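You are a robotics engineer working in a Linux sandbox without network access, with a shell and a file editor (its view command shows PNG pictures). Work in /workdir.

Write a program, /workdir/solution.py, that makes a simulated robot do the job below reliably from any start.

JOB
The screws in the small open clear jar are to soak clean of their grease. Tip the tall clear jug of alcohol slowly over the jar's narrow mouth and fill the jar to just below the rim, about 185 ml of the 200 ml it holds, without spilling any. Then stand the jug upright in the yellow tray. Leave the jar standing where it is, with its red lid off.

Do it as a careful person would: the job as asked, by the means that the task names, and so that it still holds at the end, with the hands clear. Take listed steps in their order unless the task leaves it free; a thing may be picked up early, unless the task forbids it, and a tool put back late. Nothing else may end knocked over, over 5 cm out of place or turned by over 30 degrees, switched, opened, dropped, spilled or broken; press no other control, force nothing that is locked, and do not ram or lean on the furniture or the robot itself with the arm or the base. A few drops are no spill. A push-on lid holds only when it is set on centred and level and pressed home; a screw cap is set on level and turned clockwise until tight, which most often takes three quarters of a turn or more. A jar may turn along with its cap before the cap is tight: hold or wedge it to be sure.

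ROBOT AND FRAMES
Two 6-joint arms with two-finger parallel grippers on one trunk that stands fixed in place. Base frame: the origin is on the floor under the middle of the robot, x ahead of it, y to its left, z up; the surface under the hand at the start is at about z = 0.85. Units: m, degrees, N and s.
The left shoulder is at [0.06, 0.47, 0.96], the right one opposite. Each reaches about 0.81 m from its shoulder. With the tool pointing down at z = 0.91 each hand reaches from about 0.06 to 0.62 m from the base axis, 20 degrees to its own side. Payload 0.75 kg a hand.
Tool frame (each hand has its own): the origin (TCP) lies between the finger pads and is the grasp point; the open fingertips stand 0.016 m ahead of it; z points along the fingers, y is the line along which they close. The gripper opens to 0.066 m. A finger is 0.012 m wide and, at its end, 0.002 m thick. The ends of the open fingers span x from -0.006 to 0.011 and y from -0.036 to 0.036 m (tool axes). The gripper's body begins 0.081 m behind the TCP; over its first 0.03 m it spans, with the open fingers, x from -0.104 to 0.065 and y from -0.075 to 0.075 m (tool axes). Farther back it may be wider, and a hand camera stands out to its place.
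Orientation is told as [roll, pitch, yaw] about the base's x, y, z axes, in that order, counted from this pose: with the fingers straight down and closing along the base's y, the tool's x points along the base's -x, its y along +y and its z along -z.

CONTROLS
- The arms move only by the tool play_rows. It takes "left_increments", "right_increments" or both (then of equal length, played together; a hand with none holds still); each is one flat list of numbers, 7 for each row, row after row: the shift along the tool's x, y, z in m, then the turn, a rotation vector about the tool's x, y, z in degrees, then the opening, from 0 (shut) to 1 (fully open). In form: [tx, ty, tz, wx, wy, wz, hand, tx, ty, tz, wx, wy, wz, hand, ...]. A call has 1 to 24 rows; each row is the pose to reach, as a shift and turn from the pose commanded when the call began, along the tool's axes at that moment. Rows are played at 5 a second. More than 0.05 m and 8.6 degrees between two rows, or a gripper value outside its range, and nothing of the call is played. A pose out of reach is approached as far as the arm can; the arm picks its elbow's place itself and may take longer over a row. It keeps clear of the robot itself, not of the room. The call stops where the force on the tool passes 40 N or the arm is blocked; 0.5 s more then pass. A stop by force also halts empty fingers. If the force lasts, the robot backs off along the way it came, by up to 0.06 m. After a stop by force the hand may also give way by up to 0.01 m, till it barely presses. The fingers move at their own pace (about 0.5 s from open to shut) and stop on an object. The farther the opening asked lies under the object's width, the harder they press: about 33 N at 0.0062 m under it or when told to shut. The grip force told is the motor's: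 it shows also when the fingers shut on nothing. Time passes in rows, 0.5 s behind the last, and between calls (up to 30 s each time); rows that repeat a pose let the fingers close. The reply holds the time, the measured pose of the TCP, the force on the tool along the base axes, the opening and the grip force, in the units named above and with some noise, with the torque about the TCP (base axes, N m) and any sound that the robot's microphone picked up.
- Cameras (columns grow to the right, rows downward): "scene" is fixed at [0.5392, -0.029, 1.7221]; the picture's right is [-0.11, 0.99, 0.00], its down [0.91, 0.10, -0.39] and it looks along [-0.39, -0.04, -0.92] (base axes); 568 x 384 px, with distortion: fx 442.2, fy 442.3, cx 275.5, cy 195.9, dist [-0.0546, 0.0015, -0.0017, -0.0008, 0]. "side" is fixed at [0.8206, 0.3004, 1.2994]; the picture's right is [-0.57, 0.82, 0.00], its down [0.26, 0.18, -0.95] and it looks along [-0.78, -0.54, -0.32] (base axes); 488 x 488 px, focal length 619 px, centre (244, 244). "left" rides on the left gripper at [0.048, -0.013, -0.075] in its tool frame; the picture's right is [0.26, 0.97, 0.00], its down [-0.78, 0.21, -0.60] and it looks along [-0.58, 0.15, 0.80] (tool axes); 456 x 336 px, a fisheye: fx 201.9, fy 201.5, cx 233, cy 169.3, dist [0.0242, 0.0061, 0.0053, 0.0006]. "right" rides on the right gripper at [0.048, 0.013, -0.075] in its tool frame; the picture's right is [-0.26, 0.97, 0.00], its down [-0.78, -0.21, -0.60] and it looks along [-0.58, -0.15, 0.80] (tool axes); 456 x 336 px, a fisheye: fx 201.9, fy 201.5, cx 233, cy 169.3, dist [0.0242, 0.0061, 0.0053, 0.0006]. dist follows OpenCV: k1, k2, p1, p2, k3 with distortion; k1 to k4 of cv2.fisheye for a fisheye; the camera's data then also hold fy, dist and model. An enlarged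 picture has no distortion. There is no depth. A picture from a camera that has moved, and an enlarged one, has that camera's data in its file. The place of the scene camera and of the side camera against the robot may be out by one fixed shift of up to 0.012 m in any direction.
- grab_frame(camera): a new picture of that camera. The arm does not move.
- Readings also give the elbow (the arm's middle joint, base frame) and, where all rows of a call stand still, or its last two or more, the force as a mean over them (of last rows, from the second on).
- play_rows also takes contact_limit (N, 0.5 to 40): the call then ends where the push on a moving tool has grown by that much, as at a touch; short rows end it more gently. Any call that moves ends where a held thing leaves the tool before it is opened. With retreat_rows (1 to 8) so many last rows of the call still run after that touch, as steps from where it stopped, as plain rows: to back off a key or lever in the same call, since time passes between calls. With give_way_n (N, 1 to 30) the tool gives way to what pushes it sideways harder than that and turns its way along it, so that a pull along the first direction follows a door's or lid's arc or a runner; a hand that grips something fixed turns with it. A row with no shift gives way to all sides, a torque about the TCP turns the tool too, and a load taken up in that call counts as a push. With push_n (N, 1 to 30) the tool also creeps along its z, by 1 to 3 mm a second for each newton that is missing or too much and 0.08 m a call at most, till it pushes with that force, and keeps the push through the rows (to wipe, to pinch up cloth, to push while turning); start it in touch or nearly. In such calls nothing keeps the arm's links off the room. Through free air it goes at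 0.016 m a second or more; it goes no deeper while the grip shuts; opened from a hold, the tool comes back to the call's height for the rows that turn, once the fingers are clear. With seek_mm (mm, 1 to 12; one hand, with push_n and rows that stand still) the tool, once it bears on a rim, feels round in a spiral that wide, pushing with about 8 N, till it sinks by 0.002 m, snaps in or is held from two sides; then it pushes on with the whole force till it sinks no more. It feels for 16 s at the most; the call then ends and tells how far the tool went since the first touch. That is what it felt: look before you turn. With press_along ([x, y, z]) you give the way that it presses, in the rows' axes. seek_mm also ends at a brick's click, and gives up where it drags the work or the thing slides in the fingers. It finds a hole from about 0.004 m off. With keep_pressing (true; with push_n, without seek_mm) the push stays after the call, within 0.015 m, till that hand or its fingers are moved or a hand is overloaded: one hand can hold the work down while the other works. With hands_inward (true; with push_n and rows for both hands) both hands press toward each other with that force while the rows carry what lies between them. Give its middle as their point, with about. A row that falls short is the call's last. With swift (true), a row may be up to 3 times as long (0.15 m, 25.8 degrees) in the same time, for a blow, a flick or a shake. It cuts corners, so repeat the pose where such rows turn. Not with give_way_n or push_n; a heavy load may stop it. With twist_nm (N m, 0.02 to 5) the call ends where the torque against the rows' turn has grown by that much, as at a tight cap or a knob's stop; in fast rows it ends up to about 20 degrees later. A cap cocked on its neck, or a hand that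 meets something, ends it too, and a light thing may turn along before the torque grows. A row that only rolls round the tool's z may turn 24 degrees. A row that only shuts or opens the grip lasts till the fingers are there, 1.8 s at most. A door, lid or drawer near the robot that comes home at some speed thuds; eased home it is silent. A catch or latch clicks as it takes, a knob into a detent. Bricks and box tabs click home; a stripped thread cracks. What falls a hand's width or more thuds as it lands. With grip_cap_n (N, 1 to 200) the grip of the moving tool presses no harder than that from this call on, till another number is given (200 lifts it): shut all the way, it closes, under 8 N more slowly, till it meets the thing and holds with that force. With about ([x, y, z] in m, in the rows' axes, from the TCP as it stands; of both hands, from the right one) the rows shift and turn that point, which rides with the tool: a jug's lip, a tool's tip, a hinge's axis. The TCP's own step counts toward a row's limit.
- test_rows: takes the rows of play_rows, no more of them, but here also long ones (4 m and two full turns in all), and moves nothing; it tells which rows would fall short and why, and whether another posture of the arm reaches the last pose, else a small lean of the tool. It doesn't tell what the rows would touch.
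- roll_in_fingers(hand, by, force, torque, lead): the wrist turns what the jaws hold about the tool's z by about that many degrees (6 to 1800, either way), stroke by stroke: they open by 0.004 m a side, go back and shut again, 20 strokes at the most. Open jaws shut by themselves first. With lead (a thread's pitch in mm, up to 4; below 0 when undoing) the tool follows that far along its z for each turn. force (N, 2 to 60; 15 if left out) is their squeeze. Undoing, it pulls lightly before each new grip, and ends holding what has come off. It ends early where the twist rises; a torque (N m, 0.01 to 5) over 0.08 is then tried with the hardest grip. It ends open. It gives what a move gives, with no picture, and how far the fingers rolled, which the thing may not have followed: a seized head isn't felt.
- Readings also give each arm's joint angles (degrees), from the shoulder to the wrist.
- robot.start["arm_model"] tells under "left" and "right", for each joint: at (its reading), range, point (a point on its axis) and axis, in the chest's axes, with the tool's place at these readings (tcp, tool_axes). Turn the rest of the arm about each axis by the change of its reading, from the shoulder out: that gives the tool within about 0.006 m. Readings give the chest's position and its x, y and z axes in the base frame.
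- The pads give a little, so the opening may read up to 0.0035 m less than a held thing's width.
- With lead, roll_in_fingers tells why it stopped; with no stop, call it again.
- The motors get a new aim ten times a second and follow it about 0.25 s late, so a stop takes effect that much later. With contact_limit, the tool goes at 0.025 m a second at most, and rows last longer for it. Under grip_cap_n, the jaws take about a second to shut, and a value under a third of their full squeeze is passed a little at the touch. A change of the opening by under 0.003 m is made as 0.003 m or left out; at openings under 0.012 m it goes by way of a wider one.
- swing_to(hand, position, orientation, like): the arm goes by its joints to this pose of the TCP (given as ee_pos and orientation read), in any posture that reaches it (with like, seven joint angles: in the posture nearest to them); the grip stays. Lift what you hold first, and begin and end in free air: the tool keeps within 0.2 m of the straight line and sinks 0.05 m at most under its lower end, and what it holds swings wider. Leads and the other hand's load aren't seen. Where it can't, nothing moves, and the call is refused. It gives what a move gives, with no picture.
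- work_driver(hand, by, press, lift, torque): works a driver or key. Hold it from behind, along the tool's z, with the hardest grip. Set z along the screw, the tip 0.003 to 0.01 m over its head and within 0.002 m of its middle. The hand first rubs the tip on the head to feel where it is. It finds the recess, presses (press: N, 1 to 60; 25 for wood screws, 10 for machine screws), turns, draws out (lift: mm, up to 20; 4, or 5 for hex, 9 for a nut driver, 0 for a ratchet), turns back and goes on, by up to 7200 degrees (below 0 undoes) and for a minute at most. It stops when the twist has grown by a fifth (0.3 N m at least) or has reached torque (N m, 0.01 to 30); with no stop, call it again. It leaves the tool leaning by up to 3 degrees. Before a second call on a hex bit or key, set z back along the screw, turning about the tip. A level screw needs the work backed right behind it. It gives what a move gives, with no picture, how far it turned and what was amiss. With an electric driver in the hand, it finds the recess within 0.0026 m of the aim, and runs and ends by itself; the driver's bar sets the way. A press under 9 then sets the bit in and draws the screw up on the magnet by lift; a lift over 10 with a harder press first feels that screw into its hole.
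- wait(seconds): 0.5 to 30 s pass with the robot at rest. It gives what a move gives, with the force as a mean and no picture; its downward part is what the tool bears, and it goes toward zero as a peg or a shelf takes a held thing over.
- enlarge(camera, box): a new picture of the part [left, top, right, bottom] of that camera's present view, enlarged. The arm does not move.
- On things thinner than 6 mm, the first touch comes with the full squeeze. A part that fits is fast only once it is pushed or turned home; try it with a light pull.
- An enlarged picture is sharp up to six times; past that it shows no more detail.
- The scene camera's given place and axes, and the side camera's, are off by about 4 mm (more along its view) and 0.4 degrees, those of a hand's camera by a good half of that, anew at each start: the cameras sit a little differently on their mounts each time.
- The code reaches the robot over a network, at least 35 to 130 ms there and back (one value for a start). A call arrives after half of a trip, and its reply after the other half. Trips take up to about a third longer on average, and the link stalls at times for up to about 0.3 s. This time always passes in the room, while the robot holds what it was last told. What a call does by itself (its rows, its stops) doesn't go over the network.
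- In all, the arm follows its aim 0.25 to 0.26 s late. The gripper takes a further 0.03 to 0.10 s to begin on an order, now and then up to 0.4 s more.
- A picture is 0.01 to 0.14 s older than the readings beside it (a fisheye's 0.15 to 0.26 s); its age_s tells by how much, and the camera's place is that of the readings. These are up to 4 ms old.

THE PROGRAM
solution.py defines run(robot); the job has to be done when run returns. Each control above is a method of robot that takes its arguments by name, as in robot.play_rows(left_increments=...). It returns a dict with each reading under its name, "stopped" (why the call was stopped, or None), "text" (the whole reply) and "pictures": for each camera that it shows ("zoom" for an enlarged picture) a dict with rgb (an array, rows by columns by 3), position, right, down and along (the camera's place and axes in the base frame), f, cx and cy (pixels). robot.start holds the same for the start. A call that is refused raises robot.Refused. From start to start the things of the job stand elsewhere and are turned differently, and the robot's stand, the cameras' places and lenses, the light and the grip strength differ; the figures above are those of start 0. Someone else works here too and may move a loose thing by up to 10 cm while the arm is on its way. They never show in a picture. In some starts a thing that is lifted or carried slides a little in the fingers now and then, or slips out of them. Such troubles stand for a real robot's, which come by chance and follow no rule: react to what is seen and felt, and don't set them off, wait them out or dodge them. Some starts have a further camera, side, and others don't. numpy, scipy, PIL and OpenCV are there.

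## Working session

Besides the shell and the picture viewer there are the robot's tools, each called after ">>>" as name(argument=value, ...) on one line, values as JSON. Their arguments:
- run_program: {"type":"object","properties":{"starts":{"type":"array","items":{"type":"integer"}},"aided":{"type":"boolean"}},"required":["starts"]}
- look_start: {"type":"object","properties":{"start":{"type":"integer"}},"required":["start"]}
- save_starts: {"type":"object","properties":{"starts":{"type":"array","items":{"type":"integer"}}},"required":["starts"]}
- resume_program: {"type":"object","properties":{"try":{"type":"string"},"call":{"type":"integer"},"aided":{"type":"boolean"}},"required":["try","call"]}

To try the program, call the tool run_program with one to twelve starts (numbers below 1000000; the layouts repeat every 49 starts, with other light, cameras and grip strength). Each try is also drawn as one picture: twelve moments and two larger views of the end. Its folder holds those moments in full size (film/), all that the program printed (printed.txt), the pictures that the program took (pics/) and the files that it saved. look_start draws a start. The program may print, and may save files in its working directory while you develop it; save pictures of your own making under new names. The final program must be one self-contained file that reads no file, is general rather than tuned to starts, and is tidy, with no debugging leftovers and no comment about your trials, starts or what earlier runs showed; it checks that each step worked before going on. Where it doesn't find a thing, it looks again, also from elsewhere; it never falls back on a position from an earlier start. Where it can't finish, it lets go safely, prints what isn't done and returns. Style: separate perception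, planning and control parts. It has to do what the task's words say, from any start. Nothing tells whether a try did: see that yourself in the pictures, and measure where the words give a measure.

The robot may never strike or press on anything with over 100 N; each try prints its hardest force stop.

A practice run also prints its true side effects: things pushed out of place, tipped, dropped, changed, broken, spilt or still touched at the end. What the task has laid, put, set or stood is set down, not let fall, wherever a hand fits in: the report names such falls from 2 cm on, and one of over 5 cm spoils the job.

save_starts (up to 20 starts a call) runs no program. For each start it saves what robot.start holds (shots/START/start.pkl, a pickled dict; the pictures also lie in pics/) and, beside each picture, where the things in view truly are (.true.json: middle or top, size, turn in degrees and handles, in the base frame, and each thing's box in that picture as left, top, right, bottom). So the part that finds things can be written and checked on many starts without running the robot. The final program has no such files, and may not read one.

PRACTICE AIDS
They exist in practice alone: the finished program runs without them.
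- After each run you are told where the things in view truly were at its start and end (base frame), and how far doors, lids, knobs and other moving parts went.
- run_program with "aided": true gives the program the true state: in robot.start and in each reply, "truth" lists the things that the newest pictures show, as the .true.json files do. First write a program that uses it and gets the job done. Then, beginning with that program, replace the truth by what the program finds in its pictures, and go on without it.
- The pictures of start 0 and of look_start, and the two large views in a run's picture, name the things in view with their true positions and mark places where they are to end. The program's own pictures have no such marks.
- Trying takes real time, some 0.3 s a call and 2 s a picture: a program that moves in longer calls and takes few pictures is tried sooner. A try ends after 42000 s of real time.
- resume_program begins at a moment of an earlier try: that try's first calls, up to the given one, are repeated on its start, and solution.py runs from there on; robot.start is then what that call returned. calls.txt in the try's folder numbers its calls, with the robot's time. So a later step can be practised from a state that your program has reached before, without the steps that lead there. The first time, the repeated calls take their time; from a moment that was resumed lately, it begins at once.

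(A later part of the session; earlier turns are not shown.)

>>> run_program(starts=[6,9,15,19,27,31], aided=true)

```text
start 6: the program ran to its end; ended at 117 s after 100 calls; force stops 1, the hardest at 48 N; side effects: spilled 3 ml, and the words allow no drop; something was spilt; picture: runs/007_start6/film.png
truly, at the start (base frame, m): alcohol jug middle [0.42, -0.307, 0.91], turned -24.0 degrees; screw jar middle [0.453, -0.137, 0.891], turned -153.0 degrees; kitting tray floor top [0.275, -0.243, 0.853], turned -90.0 degrees; kitting tray middle [0.275, -0.243, 0.865], turned -90.0 degrees; cable lug middle [0.562, 0.505, 0.856], turned -78.0 degrees; lid middle [0.35, 0.2, 0.857], turned -90.0 degrees; cable lug middle [0.55, 0.58, 0.856], turned -90.0 degrees; hub bearing middle [0.56, 0.31, 0.875], slid to 0.0 (shut 0.0, open 0.006); power bank middle [0.55, -0.32, 0.86], turned 10.0 degrees; wheel hub middle [0.56, 0.31, 0.861], turned -90.0 degrees
truly, at the end (base frame, m): alcohol jug middle [0.382, -0.318, 0.91], turned -18.0 degrees; screw jar middle [0.453, -0.137, 0.891], turned -153.0 degrees; kitting tray floor top [0.237, -0.23, 0.853], turned -103.0 degrees; kitting tray middle [0.237, -0.23, 0.865], turned -103.0 degrees; power bank middle [0.55, -0.32, 0.86], turned 10.0 degrees; power bank middle [0.56, -0.17, 0.86], turned -10.0 degrees; battery drawer middle [0.39, -0.371, 0.743], slid to 0.0 (shut 0.0, open 0.32); load stand ram middle [0.77, -0.23, 1.03], slid to -0.0 (shut 0.0, open 0.06); cable lug middle [0.562, 0.505, 0.856], turned -78.0 degrees; lid middle [0.35, 0.2, 0.857], turned -90.0 degrees; test cube middle [0.58, -0.02, 0.865], turned -105.0 degrees; cable lug middle [0.55, 0.58, 0.856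], turned -90.0 degrees; hub bearing middle [0.56, 0.31, 0.875], slid to 0.0 (shut 0.0, open 0.006); load stand lever middle [0.796, -0.273, 1.155], turned to -0.0 degrees (shut 0.0, open 75.0); wheel hub middle [0.56, 0.31, 0.861], turned -90.0 degrees; test cube middle [0.55, 0.05, 0.865], turned -80.0 degrees
truly, parts that move: hub bearing slides from 0 (shut) to 6 (open) mm: 0 at the start, 0 to 0 on the way, 0 at the end; battery drawer slides from 0 (shut) to 320 (open) mm: 0 at the start, 0 to 0 on the way, 0 at the end; load stand ram slides from 0 (shut) to 60 (open) mm: -0 at the start, -0 to -0 on the way, -0 at the end; wheel drawer slides from 0 (shut) to 320 (open) mm: 0 at the start, 0 to 0 on the way, 0 at the end; load stand zero button slides from 0 (shut) to 3 (open) mm: -0 at the start, -0 to -0 on the way, -0 at the end; frame drawer slides from 0 (shut) to 320 (open) mm: 0 at the start, 0 to 0 on the way, 0 at the end; load stand lever turns from 0 (shut) to 75 (open) degrees: -0 at the start, -0 to -0 on the way, -0 at the end
0.0464 true tilt 0 F [0.1 0.9 6.2]
shut   centre [ 0.3 -4.9  3. ] axis [-3.5 -2.5] q 0.53 gap 0.0043 true tilt 4 F [-2.5 -2.4  4.5]
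lift   centre [ 2.  -6.2  1.1] axis [-0.8 -3.2] q 0.56 gap 0.0042 true tilt 3 F [  2.9   0.6 -12.1]
0      centre [ 1.2 -6.9  1.2] axis [-0.7 -3.1] q 0.57 gap 0.0042 true tilt 0 F [-12.1  -4.7  -8.3]
22     centre [ 1.3 -6.9  1.3] axis [-0.8 -3.5] q 0.56 gap 0.0042 true tilt 21 F [-12.5  -1.   -8.8]
34     centre [ 0.9 -7.2  1.5] axis [-0.8 -3.7] q 0.55 gap 0.0042 true tilt 34 F [-13.4   1.4  -7.8]
44     centre [ 0.8 -6.5  1.7] axis [-0.7 -3.7] q 0.53 gap 0.0042 true tilt 44 F [-13.9   2.4  -6.4]
back   centre [ 1.4 -6.7  1.2] axis [-0.9 -3.4] q 0.57 gap 0.0042 true tilt 2 F [-4.6 -3.9 -0.6]
down stopped in row 4 (right hand): the force on the tool changed by as much as was asked; the commanded pose now lies on the row's line, as far along as the tool got [-0.1 -2.6 36. ]
down   centre [ 1.7 -6.7  1. ] axis [-0.9 -3.2] q 0.57 gap 0.0042 true tilt 2 F [-7.6 -5.5 -6.2]
{'name': 'alcohol jug', 'centre': [0.388, -0.317, 0.92], 'size': [0.084, 0.082, 0.12], 'yaw': -20.0, 'tilt': 30, 'foot_top_z': [0.843, 0.997]} 88.2
== lean 0 depth 0.01 jug [  6.7   4.3 -15.2] [ 0.0905 -0.0329  0.9954] q 0.36 V0 288 0.22
open   centre [ -0.4  -7.2 -15.1] axis [ 6.9 14.1] q 0.37 gap 0.0462 true tilt 30 F [ 2.2 -0.3 -8.1]
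shut   centre [  2.1 -10.7 -27.5] axis [-1.  4.] q 0.44 gap 0.0026 true tilt 12 F [ 6.8  4.2 -0.4]
lift   centre [  2.9 -12.1 -41.4] axis [-1.5  2.9] q 0.47 gap 0.0026 true tilt 12 F [  2.6   0.9 -11.6]
0      centre [  3.1 -12.6 -47.2] axis [-2.   4.2] q 0.50 gap 0.0026 true tilt 10 F [14.1  9.2  1.3]
22     centre [  7.1 -12.1 -45.2] axis [-2.7  3.7] q 0.46 gap 0.0026 true tilt 23 F [-15.2  -0.1 -11.2]
34     centre [  8.3 -11.1 -44.1] axis [-4.1  3.5] q 0.47 gap 0.0026 true tilt 35 F [-16.    3.  -10.3]
44     centre [  9.5 -10.  -43.5] axis [-5.1  5.3] q 0.47 gap 0.0026 true tilt 44 F [-16.7   4.4  -7.5]
back   centre [  5.9 -12.  -46.4] axis [-2.3  3.8] q 0.49 gap 0.0026 true tilt 10 F [ 4.5  0.8 -7.2]
down stopped in row 3 (right hand): the force on the tool changed by as much as was asked; the commanded pose now lies on the row's line, as far along as the tool got [ 3.3  2.9 32.2]
down   centre [  5.6 -12.1 -47. ] axis [-2.1  3.4] q 0.48 gap 0.0026 true tilt 10 F [-3.9 -2.7 -6. ]
{'name': 'alcohol jug', 'centre': [0.382, -0.318, 0.91], 'size': [0.084, 0.082, 0.12], 'yaw': -18.0, 'tilt': 0, 'foot_top_z': [0.85, 0.97]} 117.2

start 9: the program ran to its end; ended at 123 s after 100 calls; force stops 0; side effects: alcohol jug tipped; spilled 288 ml or g; spilled 288 ml, and the words allow no drop; alcohol jug was dropped, not set down; something was spilt; picture: runs/007_start9/film.png
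truly, at the start (base frame, m): alcohol jug middle [0.438, -0.329, 0.91], turned 31.0 degrees; screw jar middle [0.42, -0.069, 0.891], turned 77.0 degrees; kitting tray floor top [0.287, -0.263, 0.853], turned -96.0 degrees; hub bearing middle [0.56, 0.36, 0.875], slid to 0.0 (shut 0.0, open 0.006); kitting tray middle [0.287, -0.263, 0.865], turned -96.0 degrees; cable lug middle [0.562, 0.555, 0.856], turned -78.0 degrees; wheel hub middle [0.56, 0.36, 0.861], turned -90.0 degrees; lid middle [0.35, 0.25, 0.857], turned -90.0 degrees; cable lug middle [0.55, 0.63, 0.856], turned -90.0 degrees; hub bearing middle [0.58, 0.275, 0.875], slid to 0.0 (shut 0.0, open 0.006); power bank middle [0.55, -0.27, 0.86], turned 10.0 degrees; wheel hub middle [0.58, 0.275, 0.861], turned -90.0 degrees; crimper ram middle [0.78, 0.42, 1.014], slid to -0.0 (shut 0.0, open 0.047); battery drawer middle [0.39, -0.321, 0.743], slid to 0.0 (shut 0.0, open 0.32); crimper lever middle [0.806, 0.377, 1.125], turned to -0.0 degrees (shut 0.0, open 75.0)
truly, at the end (base frame, m): alcohol jug middle [0.426, -0.298, 0.89], turned 79.0 degrees; screw jar middle [0.42, -0.069, 0.891], turned 77.0 degrees; kitting tray floor top [0.282, -0.262, 0.853], turned -97.0 degrees; kitting tray middle [0.282, -0.262, 0.865], turned -97.0 degrees; power bank middle [0.573, -0.264, 0.86], turned 25.0 degrees; power bank middle [0.56, -0.12, 0.86], turned -10.0 degrees; battery drawer middle [0.39, -0.321, 0.743], slid to 0.0 (shut 0.0, open 0.32); hub bearing middle [0.56, 0.36, 0.875], slid to 0.0 (shut 0.0, open 0.006); cable lug middle [0.562, 0.555, 0.856], turned -78.0 degrees; wheel hub middle [0.56, 0.36, 0.861], turned -90.0 degrees; lid middle [0.35, 0.25, 0.857], turned -90.0 degrees;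 cable lug middle [0.55, 0.63, 0.856], turned -90.0 degrees; hub bearing middle [0.58, 0.275, 0.875], slid to 0.0 (shut 0.0, open 0.006); wheel hub middle [0.58, 0.275, 0.861], turned -90.0 degrees; load stand ram middle [0.77, -0.18, 1.03], slid to -0.0 (shut 0.0, open 0.06); test cube middle [0.58, 0.03, 0.865], turned -105.0 degrees
truly, parts that move: hub bearing slides from 0 (shut) to 6 (open) mm: 0 at the start, 0 to 0 on the way, 0 at the end; crimper ram slides from 0 (shut) to 47 (open) mm: -0 at the start, -0 to -0 on the way, -0 at the end; battery drawer slides from 0 (shut) to 320 (open) mm: 0 at the start, 0 to 0 on the way, 0 at the end; crimper lever turns from 0 (shut) to 75 (open) degrees: -0 at the start, -0 to -0 on the way, -0 at the end; load stand ram slides from 0 (shut) to 60 (open) mm: -0 at the start, -0 to -0 on the way, -0 at the end; wheel drawer slides from 0 (shut) to 320 (open) mm: 0 at the start, 0 to 0 on the way, 0 at the end
1.3 -2.2] axis [ 0.2 -0.7] q 0.63 gap 0.0468 true tilt 0 F [1.4 1.1 7.6]
shut   centre [ 0.1 -3.9 -0.4] axis [-1.2  0.2] q 0.54 gap 0.0026 true tilt 2 F [2.6 0.6 9.3]
lift   centre [  1.4  -3.4 -25.2] axis [ 9.3 -3.6] q 0.50 gap 0.0026 true tilt 9 F [ -0.6   0.2 -13.4]
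0      centre [ -1.8  -4.7 -18.9] axis [12.3 -5.1] q 0.16 gap 0.0 true tilt 88 F [5.  4.1 4.5]
22     centre [ -5.5   5.9 -30.7] axis [21.4 -3.4] q 0.22 gap 0.0 true tilt 88 F [-12.2  -3.   -6.8]
34     centre [-15.6  20.1 -37.6] axis [25.5  1.6] q 0.22 gap 0.0 true tilt 88 F [-16.2  -2.4  -8.8]
44     centre [-23.5  23.9 -48.1] axis [29.4 -0.2] q 0.20 gap 0.0 true tilt 88 F [-18.   -0.5  -8. ]
back   centre [-13.3  20.4 -53.1] axis [24.3  7.4] q 0.21 gap 0.0 true tilt 88 F [-14.3 -12.5  -6.1]
down stopped in row 3 (right hand): the force on the tool changed by as much as was asked; the commanded pose now lies on the row's line, as far along as the tool got [  3.7 -10.4  30.3]
down   centre [-12.2  19.7 -54.9] axis [24.7  7.1] q 0.22 gap 0.0 true tilt 88 F [-6.4 -5.3 -4.8]
{'name': 'alcohol jug', 'centre': [0.426, -0.298, 0.89], 'size': [0.084, 0.082, 0.12], 'yaw': 79.0, 'tilt': 88, 'foot_top_z': [0.83, 0.949]} 91.7
== lean 0 depth 0.022 jug [-8.6 -4.4 13.8] [ 0.0525 -0.1407  0.9887] q 0.30 V0 395 -0.00
open   centre [ 8.6 -4.8 -8. ] axis [8.7 0.5] q 0.31 gap 0.046 true tilt 88 F [6.8 4.1 5.6]
shut   centre [  8.6  -9.1 -10.9] axis [16.   9.7] q 0.22 gap 0.0 true tilt 88 F [-1.4  0.   0.5]
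lift   centre [  6.4 -19.6 -11.4] axis [9.9 5.4] q 0.22 gap 0.0 true tilt 88 F [  0.3  -0.2 -10.6]
0      centre [  7.  -37.8 -29.3] axis [27.4 -1.3] q 0.31 gap 0.0 true tilt 88 F [14.2  7.4  1.8]
22     centre [ -0.4 -34.9 -48.9] axis [34.6 -3.3] q 0.24 gap 0.0 true tilt 88 F [14.1  7.4  4.1]
34     centre [ -3.2 -35.4 -50.8] axis [36.7 -2. ] q 0.31 gap 0.0 true tilt 88 F [  0.7   0.4 -10.5]
44     centre [ -2.8 -35.7 -50.8] axis [38.3  1.7] q 0.28 gap 0.0 true tilt 88 F [1.4 2.  5.1]
back   centre [-18.  -41.4 -63.1] axis [44.4 -6.5] q 0.34 gap 0.0 true tilt 88 F [ -6.9 -10.8  -3.4]
down stopped in row 3 (right hand): the force on the tool changed by as much as was asked; the commanded pose now lies on the row's line, as far along as the tool got [ -1.3 -13.4  20.2]
down   centre [-19.2 -42.  -63.6] axis [44.7 -6.8] q 0.33 gap 0.0 true tilt 88 F [5.7 6.4 3.2]
{'name': 'alcohol jug', 'centre': [0.426, -0.298, 0.89], 'size': [0.084, 0.082, 0.12], 'yaw': 79.0, 'tilt': 88, 'foot_top_z': [0.83, 0.949]} 123.0

start 15: the program ran to its end; ended at 118 s after 100 calls; force stops 0; side effects: none; picture: runs/007_start15/film.png
truly, at the start (base frame, m): alcohol jug middle [0.43, -0.359, 0.91], turned -179.0 degrees; screw jar middle [0.472, -0.041, 0.891], turned 119.0 degrees; kitting tray floor top [0.301, -0.123, 0.853], turned 94.0 degrees; cable lug middle [0.562, 0.505, 0.856], turned -78.0 degrees; cable lug middle [0.55, 0.58, 0.856], turned -90.0 degrees; hub bearing middle [0.56, 0.31, 0.875], slid to 0.0 (shut 0.0, open 0.006); power bank middle [0.55, -0.32, 0.86], turned 10.0 degrees; wheel hub middle [0.56, 0.31, 0.861], turned -90.0 degrees; kitting tray middle [0.301, -0.123, 0.865], turned 94.0 degrees; lid middle [0.35, 0.2, 0.857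], turned -90.0 degrees; battery drawer middle [0.39, -0.371, 0.743], slid to 0.0 (shut 0.0, open 0.32); hub bearing middle [0.58, 0.225, 0.875], slid to 0.0 (shut 0.0, open 0.006); power bank middle [0.56, -0.17, 0.86], turned -10.0 degrees; wheel hub middle [0.58, 0.225, 0.861], turned -90.0 degrees; crimper ram middle [0.78, 0.37, 1.014], slid to -0.0 (shut 0.0, open 0.047); crimper lever middle [0.806, 0.327, 1.125], turned to -0.0 degrees (shut 0.0, open 75.0)
truly, at the end (base frame, m): alcohol jug middle [0.396, -0.351, 0.91], turned -175.0 degrees; screw jar middle [0.472, -0.041, 0.891], turned 119.0 degrees; kitting tray floor top [0.301, -0.123, 0.853], turned 94.0 degrees; power bank middle [0.55, -0.32, 0.86], turned 10.0 degrees; kitting tray middle [0.301, -0.123, 0.865], turned 94.0 degrees; battery drawer middle [0.39, -0.371, 0.743], slid to 0.0 (shut 0.0, open 0.32); power bank middle [0.56, -0.17, 0.86], turned -10.0 degrees; cable lug middle [0.562, 0.505, 0.856], turned -78.0 degrees; cable lug middle [0.55, 0.58, 0.856], turned -90.0 degrees; hub bearing middle [0.56, 0.31, 0.875], slid to 0.0 (shut 0.0, open 0.006); wheel hub middle [0.56, 0.31, 0.861], turned -90.0 degrees; wheel drawer middle [0.39, -0.371, 0.648], slid to 0.0 (shut 0.0, open 0.32); test cube middle [0.58, -0.02, 0.865], turned -105.0 degrees; lid middle [0.35, 0.2, 0.857], turned -90.0 degrees; load stand ram middle [0.77, -0.23, 1.03], slid to -0.0 (shut 0.0, open 0.06); hub bearing middle [0.58, 0.225, 0.875], slid to 0.0 (shut 0.0, open 0.006)
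truly, parts that move: hub bearing slides from 0 (shut) to 6 (open) mm: 0 at the start, 0 to 0 on the way, 0 at the end; battery drawer slides from 0 (shut) to 320 (open) mm: 0 at the start, 0 to 0 on the way, 0 at the end; crimper ram slides from 0 (shut) to 47 (open) mm: -0 at the start, -0 to -0 on the way, -0 at the end; crimper lever turns from 0 (shut) to 75 (open) degrees: -0 at the start, -0 to -0 on the way, -0 at the end; load stand ram slides from 0 (shut) to 60 (open) mm: -0 at the start, -0 to -0 on the way, -0 at the end; wheel drawer slides from 0 (shut) to 320 (open) mm: 0 at the start, 0 to 0 on the way, 0 at the end; frame drawer slides from 0 (shut) to 320 (open) mm: 0 at the start, 0 to 0 on the way, 0 at the end
entre [-1.8  1.1 -2.3] axis [-0.   0.2] q 0.63 gap 0.0464 true tilt 0 F [2.9 0.5 6. ]
shut   centre [-3.8 -4.6  1.7] axis [-2.2  1.7] q 0.56 gap 0.0029 true tilt 3 F [-3.5 -2.7  3.8]
lift   centre [-3.4 -4.2  1.6] axis [-1.8  1.8] q 0.55 gap 0.0029 true tilt 3 F [  0.7  -1.  -13.7]
0      centre [-3.4 -3.8  1.6] axis [-1.8  2. ] q 0.56 gap 0.0029 true tilt 1 F [15.9  9.1  0.6]
22     centre [-3.9 -3.8  1.5] axis [-1.9  1.8] q 0.55 gap 0.0029 true tilt 22 F [-14.4  -1.1 -10.6]
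34     centre [-4.1 -4.1  1. ] axis [-2.   1.8] q 0.55 gap 0.0029 true tilt 34 F [-16.7   1.4  -8.5]
44     centre [-4.4 -4.   1.1] axis [-2.   1.7] q 0.55 gap 0.0029 true tilt 44 F [-16.3   2.   -7.3]
back   centre [-3.8 -3.9  1.5] axis [-2.  2.] q 0.56 gap 0.0029 true tilt 1 F [2.3 0.4 4. ]
down stopped in row 13 (right hand): the force on the tool changed by as much as was asked; the commanded pose now lies on the row's line, as far along as the tool got [0.5 0.  5.8]
down   centre [-3.8 -4.   1.7] axis [-1.8  2.3] q 0.57 gap 0.0029 true tilt 0 F [2.9 3.  2.1]
{'name': 'alcohol jug', 'centre': [0.404, -0.352, 0.91], 'size': [0.084, 0.082, 0.12], 'yaw': -179.0, 'tilt': 0, 'foot_top_z': [0.85, 0.97]} 87.0
== lean 30 depth 0.022 jug [-0.1  3.6  3.9] [-0.0278  0.0291  0.9992] q 0.67 V0 260 0.53
open   centre [-4.2  0.7 -2.4] axis [-0.5  0.3] q 0.49 gap 0.0457 true tilt 0 F [2.8 0.  7.7]
shut   centre [-8.5 -9.4 -0.7] axis [-3.1 -1.7] q 0.54 gap 0.0065 true tilt 4 F [ 1.8  0.8 12.9]
lift   centre [-6.4 -9.9 -2.4] axis [-0.4 -4.2] q 0.55 gap 0.0061 true tilt 4 F [  1.5  -0.8 -13.4]
0      centre [-6.4 -9.1 -3.1] axis [-0.3 -4. ] q 0.53 gap 0.0061 true tilt 1 F [ -0.3   1.9 -14.5]
22     centre [-6.4 -9.4 -3.1] axis [-0.6 -4. ] q 0.52 gap 0.0061 true tilt 21 F [-7.5  0.5 -5.6]
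34     centre [-6.7 -9.6 -3. ] axis [-0.6 -4.3] q 0.51 gap 0.0058 true tilt 33 F [-12.3   2.1  -7. ]
44     centre [-6.8 -9.3 -3.3] axis [-0.5 -4.1] q 0.48 gap 0.0058 true tilt 43 F [-13.5   3.3  -7. ]
back   centre [-6.5 -9.5 -2.7] axis [-0.8 -4.2] q 0.55 gap 0.0058 true tilt 2 F [ 0.5 -0.9  3.6]
down stopped in row 12 (right hand): the force on the tool changed by as much as was asked; the commanded pose now lies on the row's line, as far along as the tool got [0.7 0.  5.4]
down   centre [-6.5 -9.2 -2.8] axis [-0.8 -3.8] q 0.56 gap 0.0061 true tilt 0 F [ 0.5 -0.5 -4.1]
{'name': 'alcohol jug', 'centre': [0.396, -0.351, 0.91], 'size': [0.084, 0.082, 0.12], 'yaw': -175.0, 'tilt': 0, 'foot_top_z': [0.85, 0.97]} 117.9

start 19: the program ran to its end; ended at 119 s after 100 calls; force stops 0; side effects: none; picture: runs/007_start19/film.png
truly, at the start (base frame, m): alcohol jug middle [0.454, -0.387, 0.91], turned -173.0 degrees; screw jar middle [0.447, -0.089, 0.891], turned 178.0 degrees; kitting tray floor top [0.325, -0.231, 0.853], turned -90.0 degrees; kitting tray middle [0.325, -0.231, 0.865], turned -90.0 degrees; lid middle [0.4, 0.25, 0.857], turned -90.0 degrees; hub bearing middle [0.61, 0.36, 0.875], slid to 0.0 (shut 0.0, open 0.006); cable lug middle [0.612, 0.555, 0.856], turned -78.0 degrees; wheel hub middle [0.61, 0.36, 0.861], turned -90.0 degrees; cable lug middle [0.6, 0.63, 0.856], turned -90.0 degrees; hub bearing middle [0.63, 0.275, 0.875], slid to 0.0 (shut 0.0, open 0.006); power bank middle [0.6, -0.27, 0.86], turned 10.0 degrees; wheel hub middle [0.63, 0.275, 0.861], turned -90.0 degrees; battery drawer middle [0.44, -0.321, 0.743], slid to 0.0 (shut 0.0, open 0.32)
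truly, at the end (base frame, m): alcohol jug middle [0.413, -0.388, 0.91], turned -166.0 degrees; screw jar middle [0.447, -0.089, 0.891], turned 178.0 degrees; kitting tray floor top [0.325, -0.231, 0.853], turned -90.0 degrees; kitting tray middle [0.325, -0.231, 0.865], turned -90.0 degrees; power bank middle [0.6, -0.27, 0.86], turned 10.0 degrees; battery drawer middle [0.44, -0.321, 0.743], slid to 0.0 (shut 0.0, open 0.32); lid middle [0.4, 0.25, 0.857], turned -90.0 degrees; hub bearing middle [0.61, 0.36, 0.875], slid to 0.0 (shut 0.0, open 0.006); power bank middle [0.61, -0.12, 0.86], turned -10.0 degrees; cable lug middle [0.612, 0.555, 0.856], turned -78.0 degrees; wheel hub middle [0.61, 0.36, 0.861], turned -90.0 degrees; cable lug middle [0.6, 0.63, 0.856], turned -90.0 degrees; hub bearing middle [0.63, 0.275, 0.875], slid to 0.0 (shut 0.0, open 0.006); wheel drawer middle [0.44, -0.321, 0.648], slid to 0.0 (shut 0.0, open 0.32); wheel hub middle [0.63, 0.275, 0.861], turned -90.0 degrees; stepper motor middle [0.79, -0.4, 0.88], turned -80.0 degrees
truly, parts that move: hub bearing slides from 0 (shut) to 6 (open) mm: 0 at the start, 0 to 0 on the way, 0 at the end; battery drawer slides from 0 (shut) to 320 (open) mm: 0 at the start, 0 to 0 on the way, 0 at the end; wheel drawer slides from 0 (shut) to 320 (open) mm: 0 at the start, 0 to 0 on the way, 0 at the end; frame drawer slides from 0 (shut) to 320 (open) mm: 0 at the start, 0 to 0 on the way, 0 at the end
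 [-1.   3.  -2.6] axis [ 0.5 -0.5] q 0.60 gap 0.0463 true tilt 0 F [2.8 0.1 7.5]
shut   centre [-3.6 -2.2  1.5] axis [-2.1 -1.4] q 0.56 gap 0.0039 true tilt 3 F [2.8 2.  9.3]
lift   centre [-3.4 -1.5  1.4] axis [-2.6 -2. ] q 0.56 gap 0.0036 true tilt 3 F [  0.5  -0.3 -13.6]
0      centre [-4.  -1.5  1.6] axis [-2.6 -2. ] q 0.56 gap 0.0036 true tilt 1 F [ -0.3   0.1 -14.2]
22     centre [-4.2 -1.2  1.6] axis [-3.1 -2.4] q 0.54 gap 0.0036 true tilt 19 F [-14.7   2.2  -9.6]
34     centre [-4.4 -1.1  1.4] axis [-3.4 -2.4] q 0.53 gap 0.0036 true tilt 31 F [-15.1   3.8  -8.7]
44     centre [-4.6 -1.1  1.5] axis [-3.4 -2.5] q 0.52 gap 0.0036 true tilt 42 F [-15.5   6.4  -8.1]
back   centre [-4.  -1.1  1.4] axis [-2.8 -2.6] q 0.54 gap 0.0034 true tilt 1 F [-1.9 -1.7 -0.5]
down stopped in row 13 (right hand): the force on the tool changed by as much as was asked; the commanded pose now lies on the row's line, as far along as the tool got [ 0.7 -0.3  6.6]
down   centre [-3.8 -1.5  1.5] axis [-2.9 -2.7] q 0.54 gap 0.0034 true tilt 1 F [-4.  -1.4 -4.1]
{'name': 'alcohol jug', 'centre': [0.429, -0.391, 0.91], 'size': [0.084, 0.082, 0.12], 'yaw': -171.0, 'tilt': 0, 'foot_top_z': [0.85, 0.97]} 90.1
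== lean 0 depth 0.01 jug [-3.3 -0.4  4.6] [0.0376 0.0119 0.9992] q 0.66 V0 249 0.49
open   centre [ 0.8  1.3 -4.3] axis [ 0.4 -0.5] q 0.62 gap 0.0465 true tilt 0 F [2.5 1.9 7.5]
shut   centre [-2.3 -6.1 -0.6] axis [-0.2 -0.2] q 0.57 gap 0.0039 true tilt 1 F [5.5 1.6 9.9]
lift   centre [-1.9 -6.2 -1.2] axis [ 0.3 -0.1] q 0.56 gap 0.0039 true tilt 1 F [  0.4   0.6 -13.1]
0      centre [-2.1 -5.9 -1.2] axis [ 0.5 -0.1] q 0.56 gap 0.0039 true tilt 1 F [18.1  6.4  1.3]
22     centre [-2.4 -5.7 -1.5] axis [ 0.3 -0.1] q 0.56 gap 0.0039 true tilt 20 F [-18.2   0.6 -11.3]
34     centre [-2.5 -5.8 -1.2] axis [ 0.4 -0.1] q 0.57 gap 0.0039 true tilt 32 F [-16.8   2.  -10.6]
44     centre [-2.7 -5.9 -1.4] axis [ 0.3 -0.3] q 0.57 gap 0.0039 true tilt 42 F [-17.2   4.9  -9.1]
back   centre [-1.8 -5.7 -1.2] axis [ 0.2 -0.1] q 0.56 gap 0.0039 true tilt 2 F [-0.6 -1.7  0.7]
down stopped in row 3 (right hand): the force on the tool changed by as much as was asked; the commanded pose now lies on the row's line, as far along as the tool got [-2.8 -0.8 34. ]
down   centre [-1.9 -5.9 -1.3] axis [ 0.3 -0.2] q 0.56 gap 0.0039 true tilt 2 F [-8.6 -3.6 -8.1]
{'name': 'alcohol jug', 'centre': [0.413, -0.388, 0.91], 'size': [0.084, 0.082, 0.12], 'yaw': -166.0, 'tilt': 0, 'foot_top_z': [0.85, 0.97]} 118.9

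start 27: the program ran to its end; ended at 118 s after 100 calls; force stops 0; side effects: none; picture: runs/007_start27/film.png
truly, at the start (base frame, m): alcohol jug middle [0.402, -0.328, 0.91], turned 46.0 degrees; screw jar middle [0.528, -0.049, 0.891], turned 33.0 degrees; kitting tray floor top [0.351, -0.151, 0.853], turned 91.0 degrees; kitting tray middle [0.351, -0.151, 0.865], turned 91.0 degrees; cable lug middle [0.612, 0.505, 0.856], turned -78.0 degrees; cable lug middle [0.6, 0.58, 0.856], turned -90.0 degrees; power bank middle [0.6, -0.32, 0.86], turned 10.0 degrees; hub bearing middle [0.61, 0.31, 0.875], slid to 0.0 (shut 0.0, open 0.006); wheel hub middle [0.61, 0.31, 0.861], turned -90.0 degrees; lid middle [0.4, 0.2, 0.857], turned -90.0 degrees; battery drawer middle [0.44, -0.371, 0.743], slid to 0.0 (shut 0.0, open 0.32); power bank middle [0.61, -0.17, 0.86], turned -10.0 degrees; hub bearing middle [0.63, 0.225, 0.875], slid to 0.0 (shut 0.0, open 0.006); wheel hub middle [0.63, 0.225, 0.861], turned -90.0 degrees
truly, at the end (base frame, m): alcohol jug middle [0.389, -0.33, 0.91], turned 49.0 degrees; screw jar middle [0.528, -0.049, 0.891], turned 33.0 degrees; kitting tray floor top [0.351, -0.151, 0.853], turned 91.0 degrees; kitting tray middle [0.351, -0.151, 0.865], turned 91.0 degrees; power bank middle [0.6, -0.32, 0.86], turned 10.0 degrees; battery drawer middle [0.44, -0.371, 0.743], slid to 0.0 (shut 0.0, open 0.32); power bank middle [0.61, -0.17, 0.86], turned -10.0 degrees; cable lug middle [0.612, 0.505, 0.856], turned -78.0 degrees; cable lug middle [0.6, 0.58, 0.856], turned -90.0 degrees; hub bearing middle [0.61, 0.31, 0.875], slid to 0.0 (shut 0.0, open 0.006); wheel hub middle [0.61, 0.31, 0.861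], turned -90.0 degrees; lid middle [0.4, 0.2, 0.857], turned -90.0 degrees; wheel drawer middle [0.44, -0.371, 0.648], slid to 0.0 (shut 0.0, open 0.32); test cube middle [0.63, -0.02, 0.865], turned -105.0 degrees; hub bearing middle [0.63, 0.225, 0.875], slid to 0.0 (shut 0.0, open 0.006); test cube middle [0.6, 0.05, 0.865], turned -80.0 degrees
truly, parts that move: hub bearing slides from 0 (shut) to 6 (open) mm: 0 at the start, 0 to 0 on the way, 0 at the end; battery drawer slides from 0 (shut) to 320 (open) mm: 0 at the start, 0 to 0 on the way, 0 at the end; wheel drawer slides from 0 (shut) to 320 (open) mm: 0 at the start, 0 to 0 on the way, 0 at the end; frame drawer slides from 0 (shut) to 320 (open) mm: 0 at the start, 0 to 0 on the way, 0 at the end; load stand ram slides from 0 (shut) to 60 (open) mm: -0 at the start, -0 to -0 on the way, -0 at the end
[-5.3  2.1 -2.3] axis [ 0.2 -0.4] q 0.61 gap 0.0468 true tilt 0 F [2.9 0.2 7.3]
shut   centre [-1.8  1.6 -0.1] axis [-0.2 -0.4] q 0.55 gap 0.0033 true tilt 1 F [4.1 1.7 9.3]
lift   centre [-1.4  1.7  0. ] axis [-0.3 -0.4] q 0.54 gap 0.0033 true tilt 1 F [  1.    1.  -13.6]
0      centre [-1.5  1.8 -0.2] axis [-0.3 -0.5] q 0.55 gap 0.0033 true tilt 0 F [  1.4   0.2 -11.9]
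22     centre [-1.8  1.1  0.3] axis [-0.1 -0.7] q 0.54 gap 0.0033 true tilt 21 F [-11.   -2.4  -9.4]
34     centre [-2.3  1.7  0.6] axis [-0.5 -0.7] q 0.53 gap 0.0033 true tilt 33 F [-15.3   0.2  -9.4]
44     centre [-2.4  1.4  0.6] axis [-0.4 -0.8] q 0.53 gap 0.0033 true tilt 43 F [-12.4   1.3  -6.7]
back   centre [-1.7  1.5 -0.1] axis [-0.4 -0.7] q 0.55 gap 0.0033 true tilt 1 F [1.8 0.1 2.3]
down stopped in row 6 (right hand): the force on the tool changed by as much as was asked; the commanded pose now lies on the row's line, as far along as the tool got [-1.3  3.5 30.3]
down   centre [-1.   1.4 -0. ] axis [-0.3 -0.7] q 0.55 gap 0.0033 true tilt 1 F [-0.7 -1.  -3.2]
{'name': 'alcohol jug', 'centre': [0.392, -0.325, 0.91], 'size': [0.084, 0.082, 0.12], 'yaw': 50.0, 'tilt': 0, 'foot_top_z': [0.85, 0.97]} 88.4
== lean 0 depth 0.01 jug [ 4.9 -6.   8. ] [-0.0262  0.0898  0.9956] q 0.62 V0 264 0.25
open   centre [-4.7  2.4 -2. ] axis [ 0.  -0.6] q 0.63 gap 0.0465 true tilt 0 F [3.3 1.9 7.5]
shut   centre [ 0.2  1.2 -1. ] axis [ 0.  -0.5] q 0.52 gap 0.0027 true tilt 1 F [-2.5 -2.2  4.8]
lift   centre [ 0.1  0.9 -0.9] axis [ 0.1 -0.7] q 0.51 gap 0.0027 true tilt 1 F [  1.   -0.5 -13.1]
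0      centre [-0.1  1.  -1.2] axis [ 0.  -0.7] q 0.52 gap 0.0027 true tilt 1 F [  0.6  -0.2 -13.3]
22     centre [-0.5  0.9  0.1] axis [ 0.1 -1. ] q 0.53 gap 0.0027 true tilt 21 F [-16.   -3.7 -11.5]
34     centre [-0.8  0.8  0. ] axis [-0.5 -0.8] q 0.53 gap 0.0027 true tilt 33 F [-14.9  -1.5  -9.5]
44     centre [-1.2  0.6  0. ] axis [-0.7 -0.9] q 0.53 gap 0.0027 true tilt 43 F [-15.2   0.2  -8.4]
back   centre [-0.5  0.9 -1.2] axis [-0.1 -0.7] q 0.51 gap 0.0027 true tilt 3 F [ 1.1 -0.3  2.2]
down stopped in row 12 (right hand): the force on the tool changed by as much as was asked; the commanded pose now lies on the row's line, as far along as the tool got [-2.3  1.3  7.3]
down   centre [-0.3  0.7 -0.8] axis [-0.4 -1. ] q 0.52 gap 0.0027 true tilt 1 F [-7.9 -5.4 -5.7]
{'name': 'alcohol jug', 'centre': [0.389, -0.33, 0.91], 'size': [0.084, 0.082, 0.12], 'yaw': 49.0, 'tilt': 0, 'foot_top_z': [0.85, 0.97]} 117.9

start 31: the program ran to its end; ended at 116 s after 100 calls; force stops 0; side effects: none; picture: runs/007_start31/film.png
truly, at the start (base frame, m): alcohol jug middle [0.476, -0.266, 0.91], turned -62.0 degrees; screw jar middle [0.48, -0.118, 0.891], turned -43.0 degrees; kitting tray floor top [0.325, -0.213, 0.853], turned -90.0 degrees; kitting tray middle [0.325, -0.213, 0.865], turned -90.0 degrees; lid middle [0.4, 0.25, 0.857], turned -90.0 degrees; hub bearing middle [0.61, 0.36, 0.875], slid to 0.0 (shut 0.0, open 0.006); cable lug middle [0.612, 0.555, 0.856], turned -78.0 degrees; wheel hub middle [0.61, 0.36, 0.861], turned -90.0 degrees; cable lug middle [0.6, 0.63, 0.856], turned -90.0 degrees; hub bearing middle [0.63, 0.275, 0.875], slid to 0.0 (shut 0.0, open 0.006); wheel hub middle [0.63, 0.275, 0.861], turned -90.0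 degrees; power bank middle [0.6, -0.27, 0.86], turned 10.0 degrees; battery drawer middle [0.44, -0.321, 0.743], slid to 0.0 (shut 0.0, open 0.32)
truly, at the end (base frame, m): alcohol jug middle [0.456, -0.263, 0.91], turned -49.0 degrees; screw jar middle [0.48, -0.118, 0.891], turned -43.0 degrees; kitting tray floor top [0.325, -0.213, 0.853], turned -90.0 degrees; kitting tray middle [0.325, -0.213, 0.865], turned -90.0 degrees; power bank middle [0.6, -0.27, 0.86], turned 10.0 degrees; power bank middle [0.61, -0.12, 0.86], turned -10.0 degrees; battery drawer middle [0.44, -0.321, 0.743], slid to 0.0 (shut 0.0, open 0.32); test cube middle [0.63, 0.03, 0.865], turned -105.0 degrees; lid middle [0.4, 0.25, 0.857], turned -90.0 degrees; hub bearing middle [0.61, 0.36, 0.875], slid to 0.0 (shut 0.0, open 0.006); cable lug middle [0.612, 0.555, 0.856], turned -78.0 degrees; wheel drawer middle [0.44, -0.321, 0.648], slid to 0.0 (shut 0.0, open 0.32); wheel hub middle [0.61, 0.36, 0.861], turned -90.0 degrees; cable lug middle [0.6, 0.63, 0.856], turned -90.0 degrees; load stand ram middle [0.82, -0.18, 1.03], slid to -0.0 (shut 0.0, open 0.06); test cube middle [0.6, 0.1, 0.865], turned -80.0 degrees
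truly, parts that move: hub bearing slides from 0 (shut) to 6 (open) mm: 0 at the start, 0 to 0 on the way, 0 at the end; battery drawer slides from 0 (shut) to 320 (open) mm: 0 at the start, 0 to 0 on the way, 0 at the end; load stand ram slides from 0 (shut) to 60 (open) mm: -0 at the start, -0 to -0 on the way, -0 at the end; wheel drawer slides from 0 (shut) to 320 (open) mm: 0 at the start, 0 to 0 on the way, 0 at the end; load stand zero button slides from 0 (shut) to 3 (open) mm: -0 at the start, -0 to -0 on the way, -0 at the end; load stand lever turns from 0 (shut) to 75 (open) degrees: -0 at the start, -0 to -0 on the way, -0 at the end
entre [-2.9  0.8 -0.6] axis [-0.2  0.1] q 0.66 gap 0.0458 true tilt 0 F [3.  1.5 5.9]
shut   centre [-0.7 -2.9  1.2] axis [-0.5  0.2] q 0.59 gap 0.0038 true tilt 1 F [-8.7 -6.2 -0.1]
lift   centre [-0.7 -3.   1. ] axis [-0.5  0.1] q 0.59 gap 0.0038 true tilt 1 F [  3.3   0.5 -11.7]
0      centre [-0.9 -3.1  1.4] axis [-0.5  0.2] q 0.58 gap 0.0038 true tilt 1 F [19.5 13.1  0.7]
22     centre [-1.  -3.   1.6] axis [-0.4 -0. ] q 0.57 gap 0.0038 true tilt 22 F [-9.2 -3.7 -7.7]
34     centre [-1.8 -3.2  1.4] axis [-0.5  0. ] q 0.56 gap 0.0038 true tilt 34 F [-18.7  -4.2  -9.4]
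44     centre [-1.9 -2.9  1.5] axis [-0.6  0.3] q 0.55 gap 0.0038 true tilt 44 F [-15.8  -2.3  -5.6]
back   centre [-1.  -3.2  1.1] axis [-0.7  0.3] q 0.58 gap 0.0038 true tilt 1 F [1.7 0.1 3.5]
down stopped in row 11 (right hand): the force on the tool changed by as much as was asked; the commanded pose now lies on the row's line, as far along as the tool got [-0.5  0.8  7.2]
down   centre [-1.2 -3.2  1.6] axis [-0.9  0.4] q 0.59 gap 0.0038 true tilt 0 F [-4.5 -2.7 -3.6]
{'name': 'alcohol jug', 'centre': [0.46, -0.265, 0.91], 'size': [0.084, 0.082, 0.12], 'yaw': -55.0, 'tilt': 0, 'foot_top_z': [0.85, 0.97]} 84.7
== lean 30 depth 0.022 jug [1.1 7.1 4.6] [-0.0624  0.0495  0.9968] q 0.69 V0 234 0.42
open   centre [-5.8 -0.5 -1. ] axis [0.1 0.7] q 0.56 gap 0.0458 true tilt 0 F [ 1.2 -0.4  6.4]
shut   centre [-7.2 -7.3  3.6] axis [-7.1 -5.1] q 0.58 gap 0.005 true tilt 10 F [-3.5 -2.8  4.7]
lift   centre [-7.2 -7.8  3.3] axis [-6.2 -5.5] q 0.56 gap 0.0048 true tilt 8 F [  2.2   0.7 -13.9]
0      centre [-7.3 -7.7  3.2] axis [-6.4 -5.5] q 0.57 gap 0.0048 true tilt 1 F [-11.8  -5.5  -8.6]
22     centre [-7.4 -7.6  3.4] axis [-6.7 -5.6] q 0.54 gap 0.0048 true tilt 22 F [-14.6  -4.2  -7.4]
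34     centre [-8.2 -7.6  3.2] axis [-6.6 -5.6] q 0.53 gap 0.0048 true tilt 34 F [-15.4  -1.2  -6.4]
44     centre [-8.  -7.4  3.6] axis [-6.6 -5.7] q 0.53 gap 0.0048 true tilt 44 F [-15.4  -0.1  -6.1]
back   centre [-7.1 -7.7  3.2] axis [-6.6 -5.6] q 0.59 gap 0.0048 true tilt 1 F [1.6 0.2 4.6]
down stopped in row 13 (right hand): the force on the tool changed by as much as was asked; the commanded pose now lies on the row's line, as far along as the tool got [0.5 0.3 2.6]
down   centre [-7.1 -7.7  3.3] axis [-6.7 -5.7] q 0.59 gap 0.0048 true tilt 1 F [-2.9 -2.  -4. ]
{'name': 'alcohol jug', 'centre': [0.456, -0.263, 0.91], 'size': [0.084, 0.082, 0.12], 'yaw': -49.0, 'tilt': 0, 'foot_top_z': [0.85, 0.97]} 115.9
```

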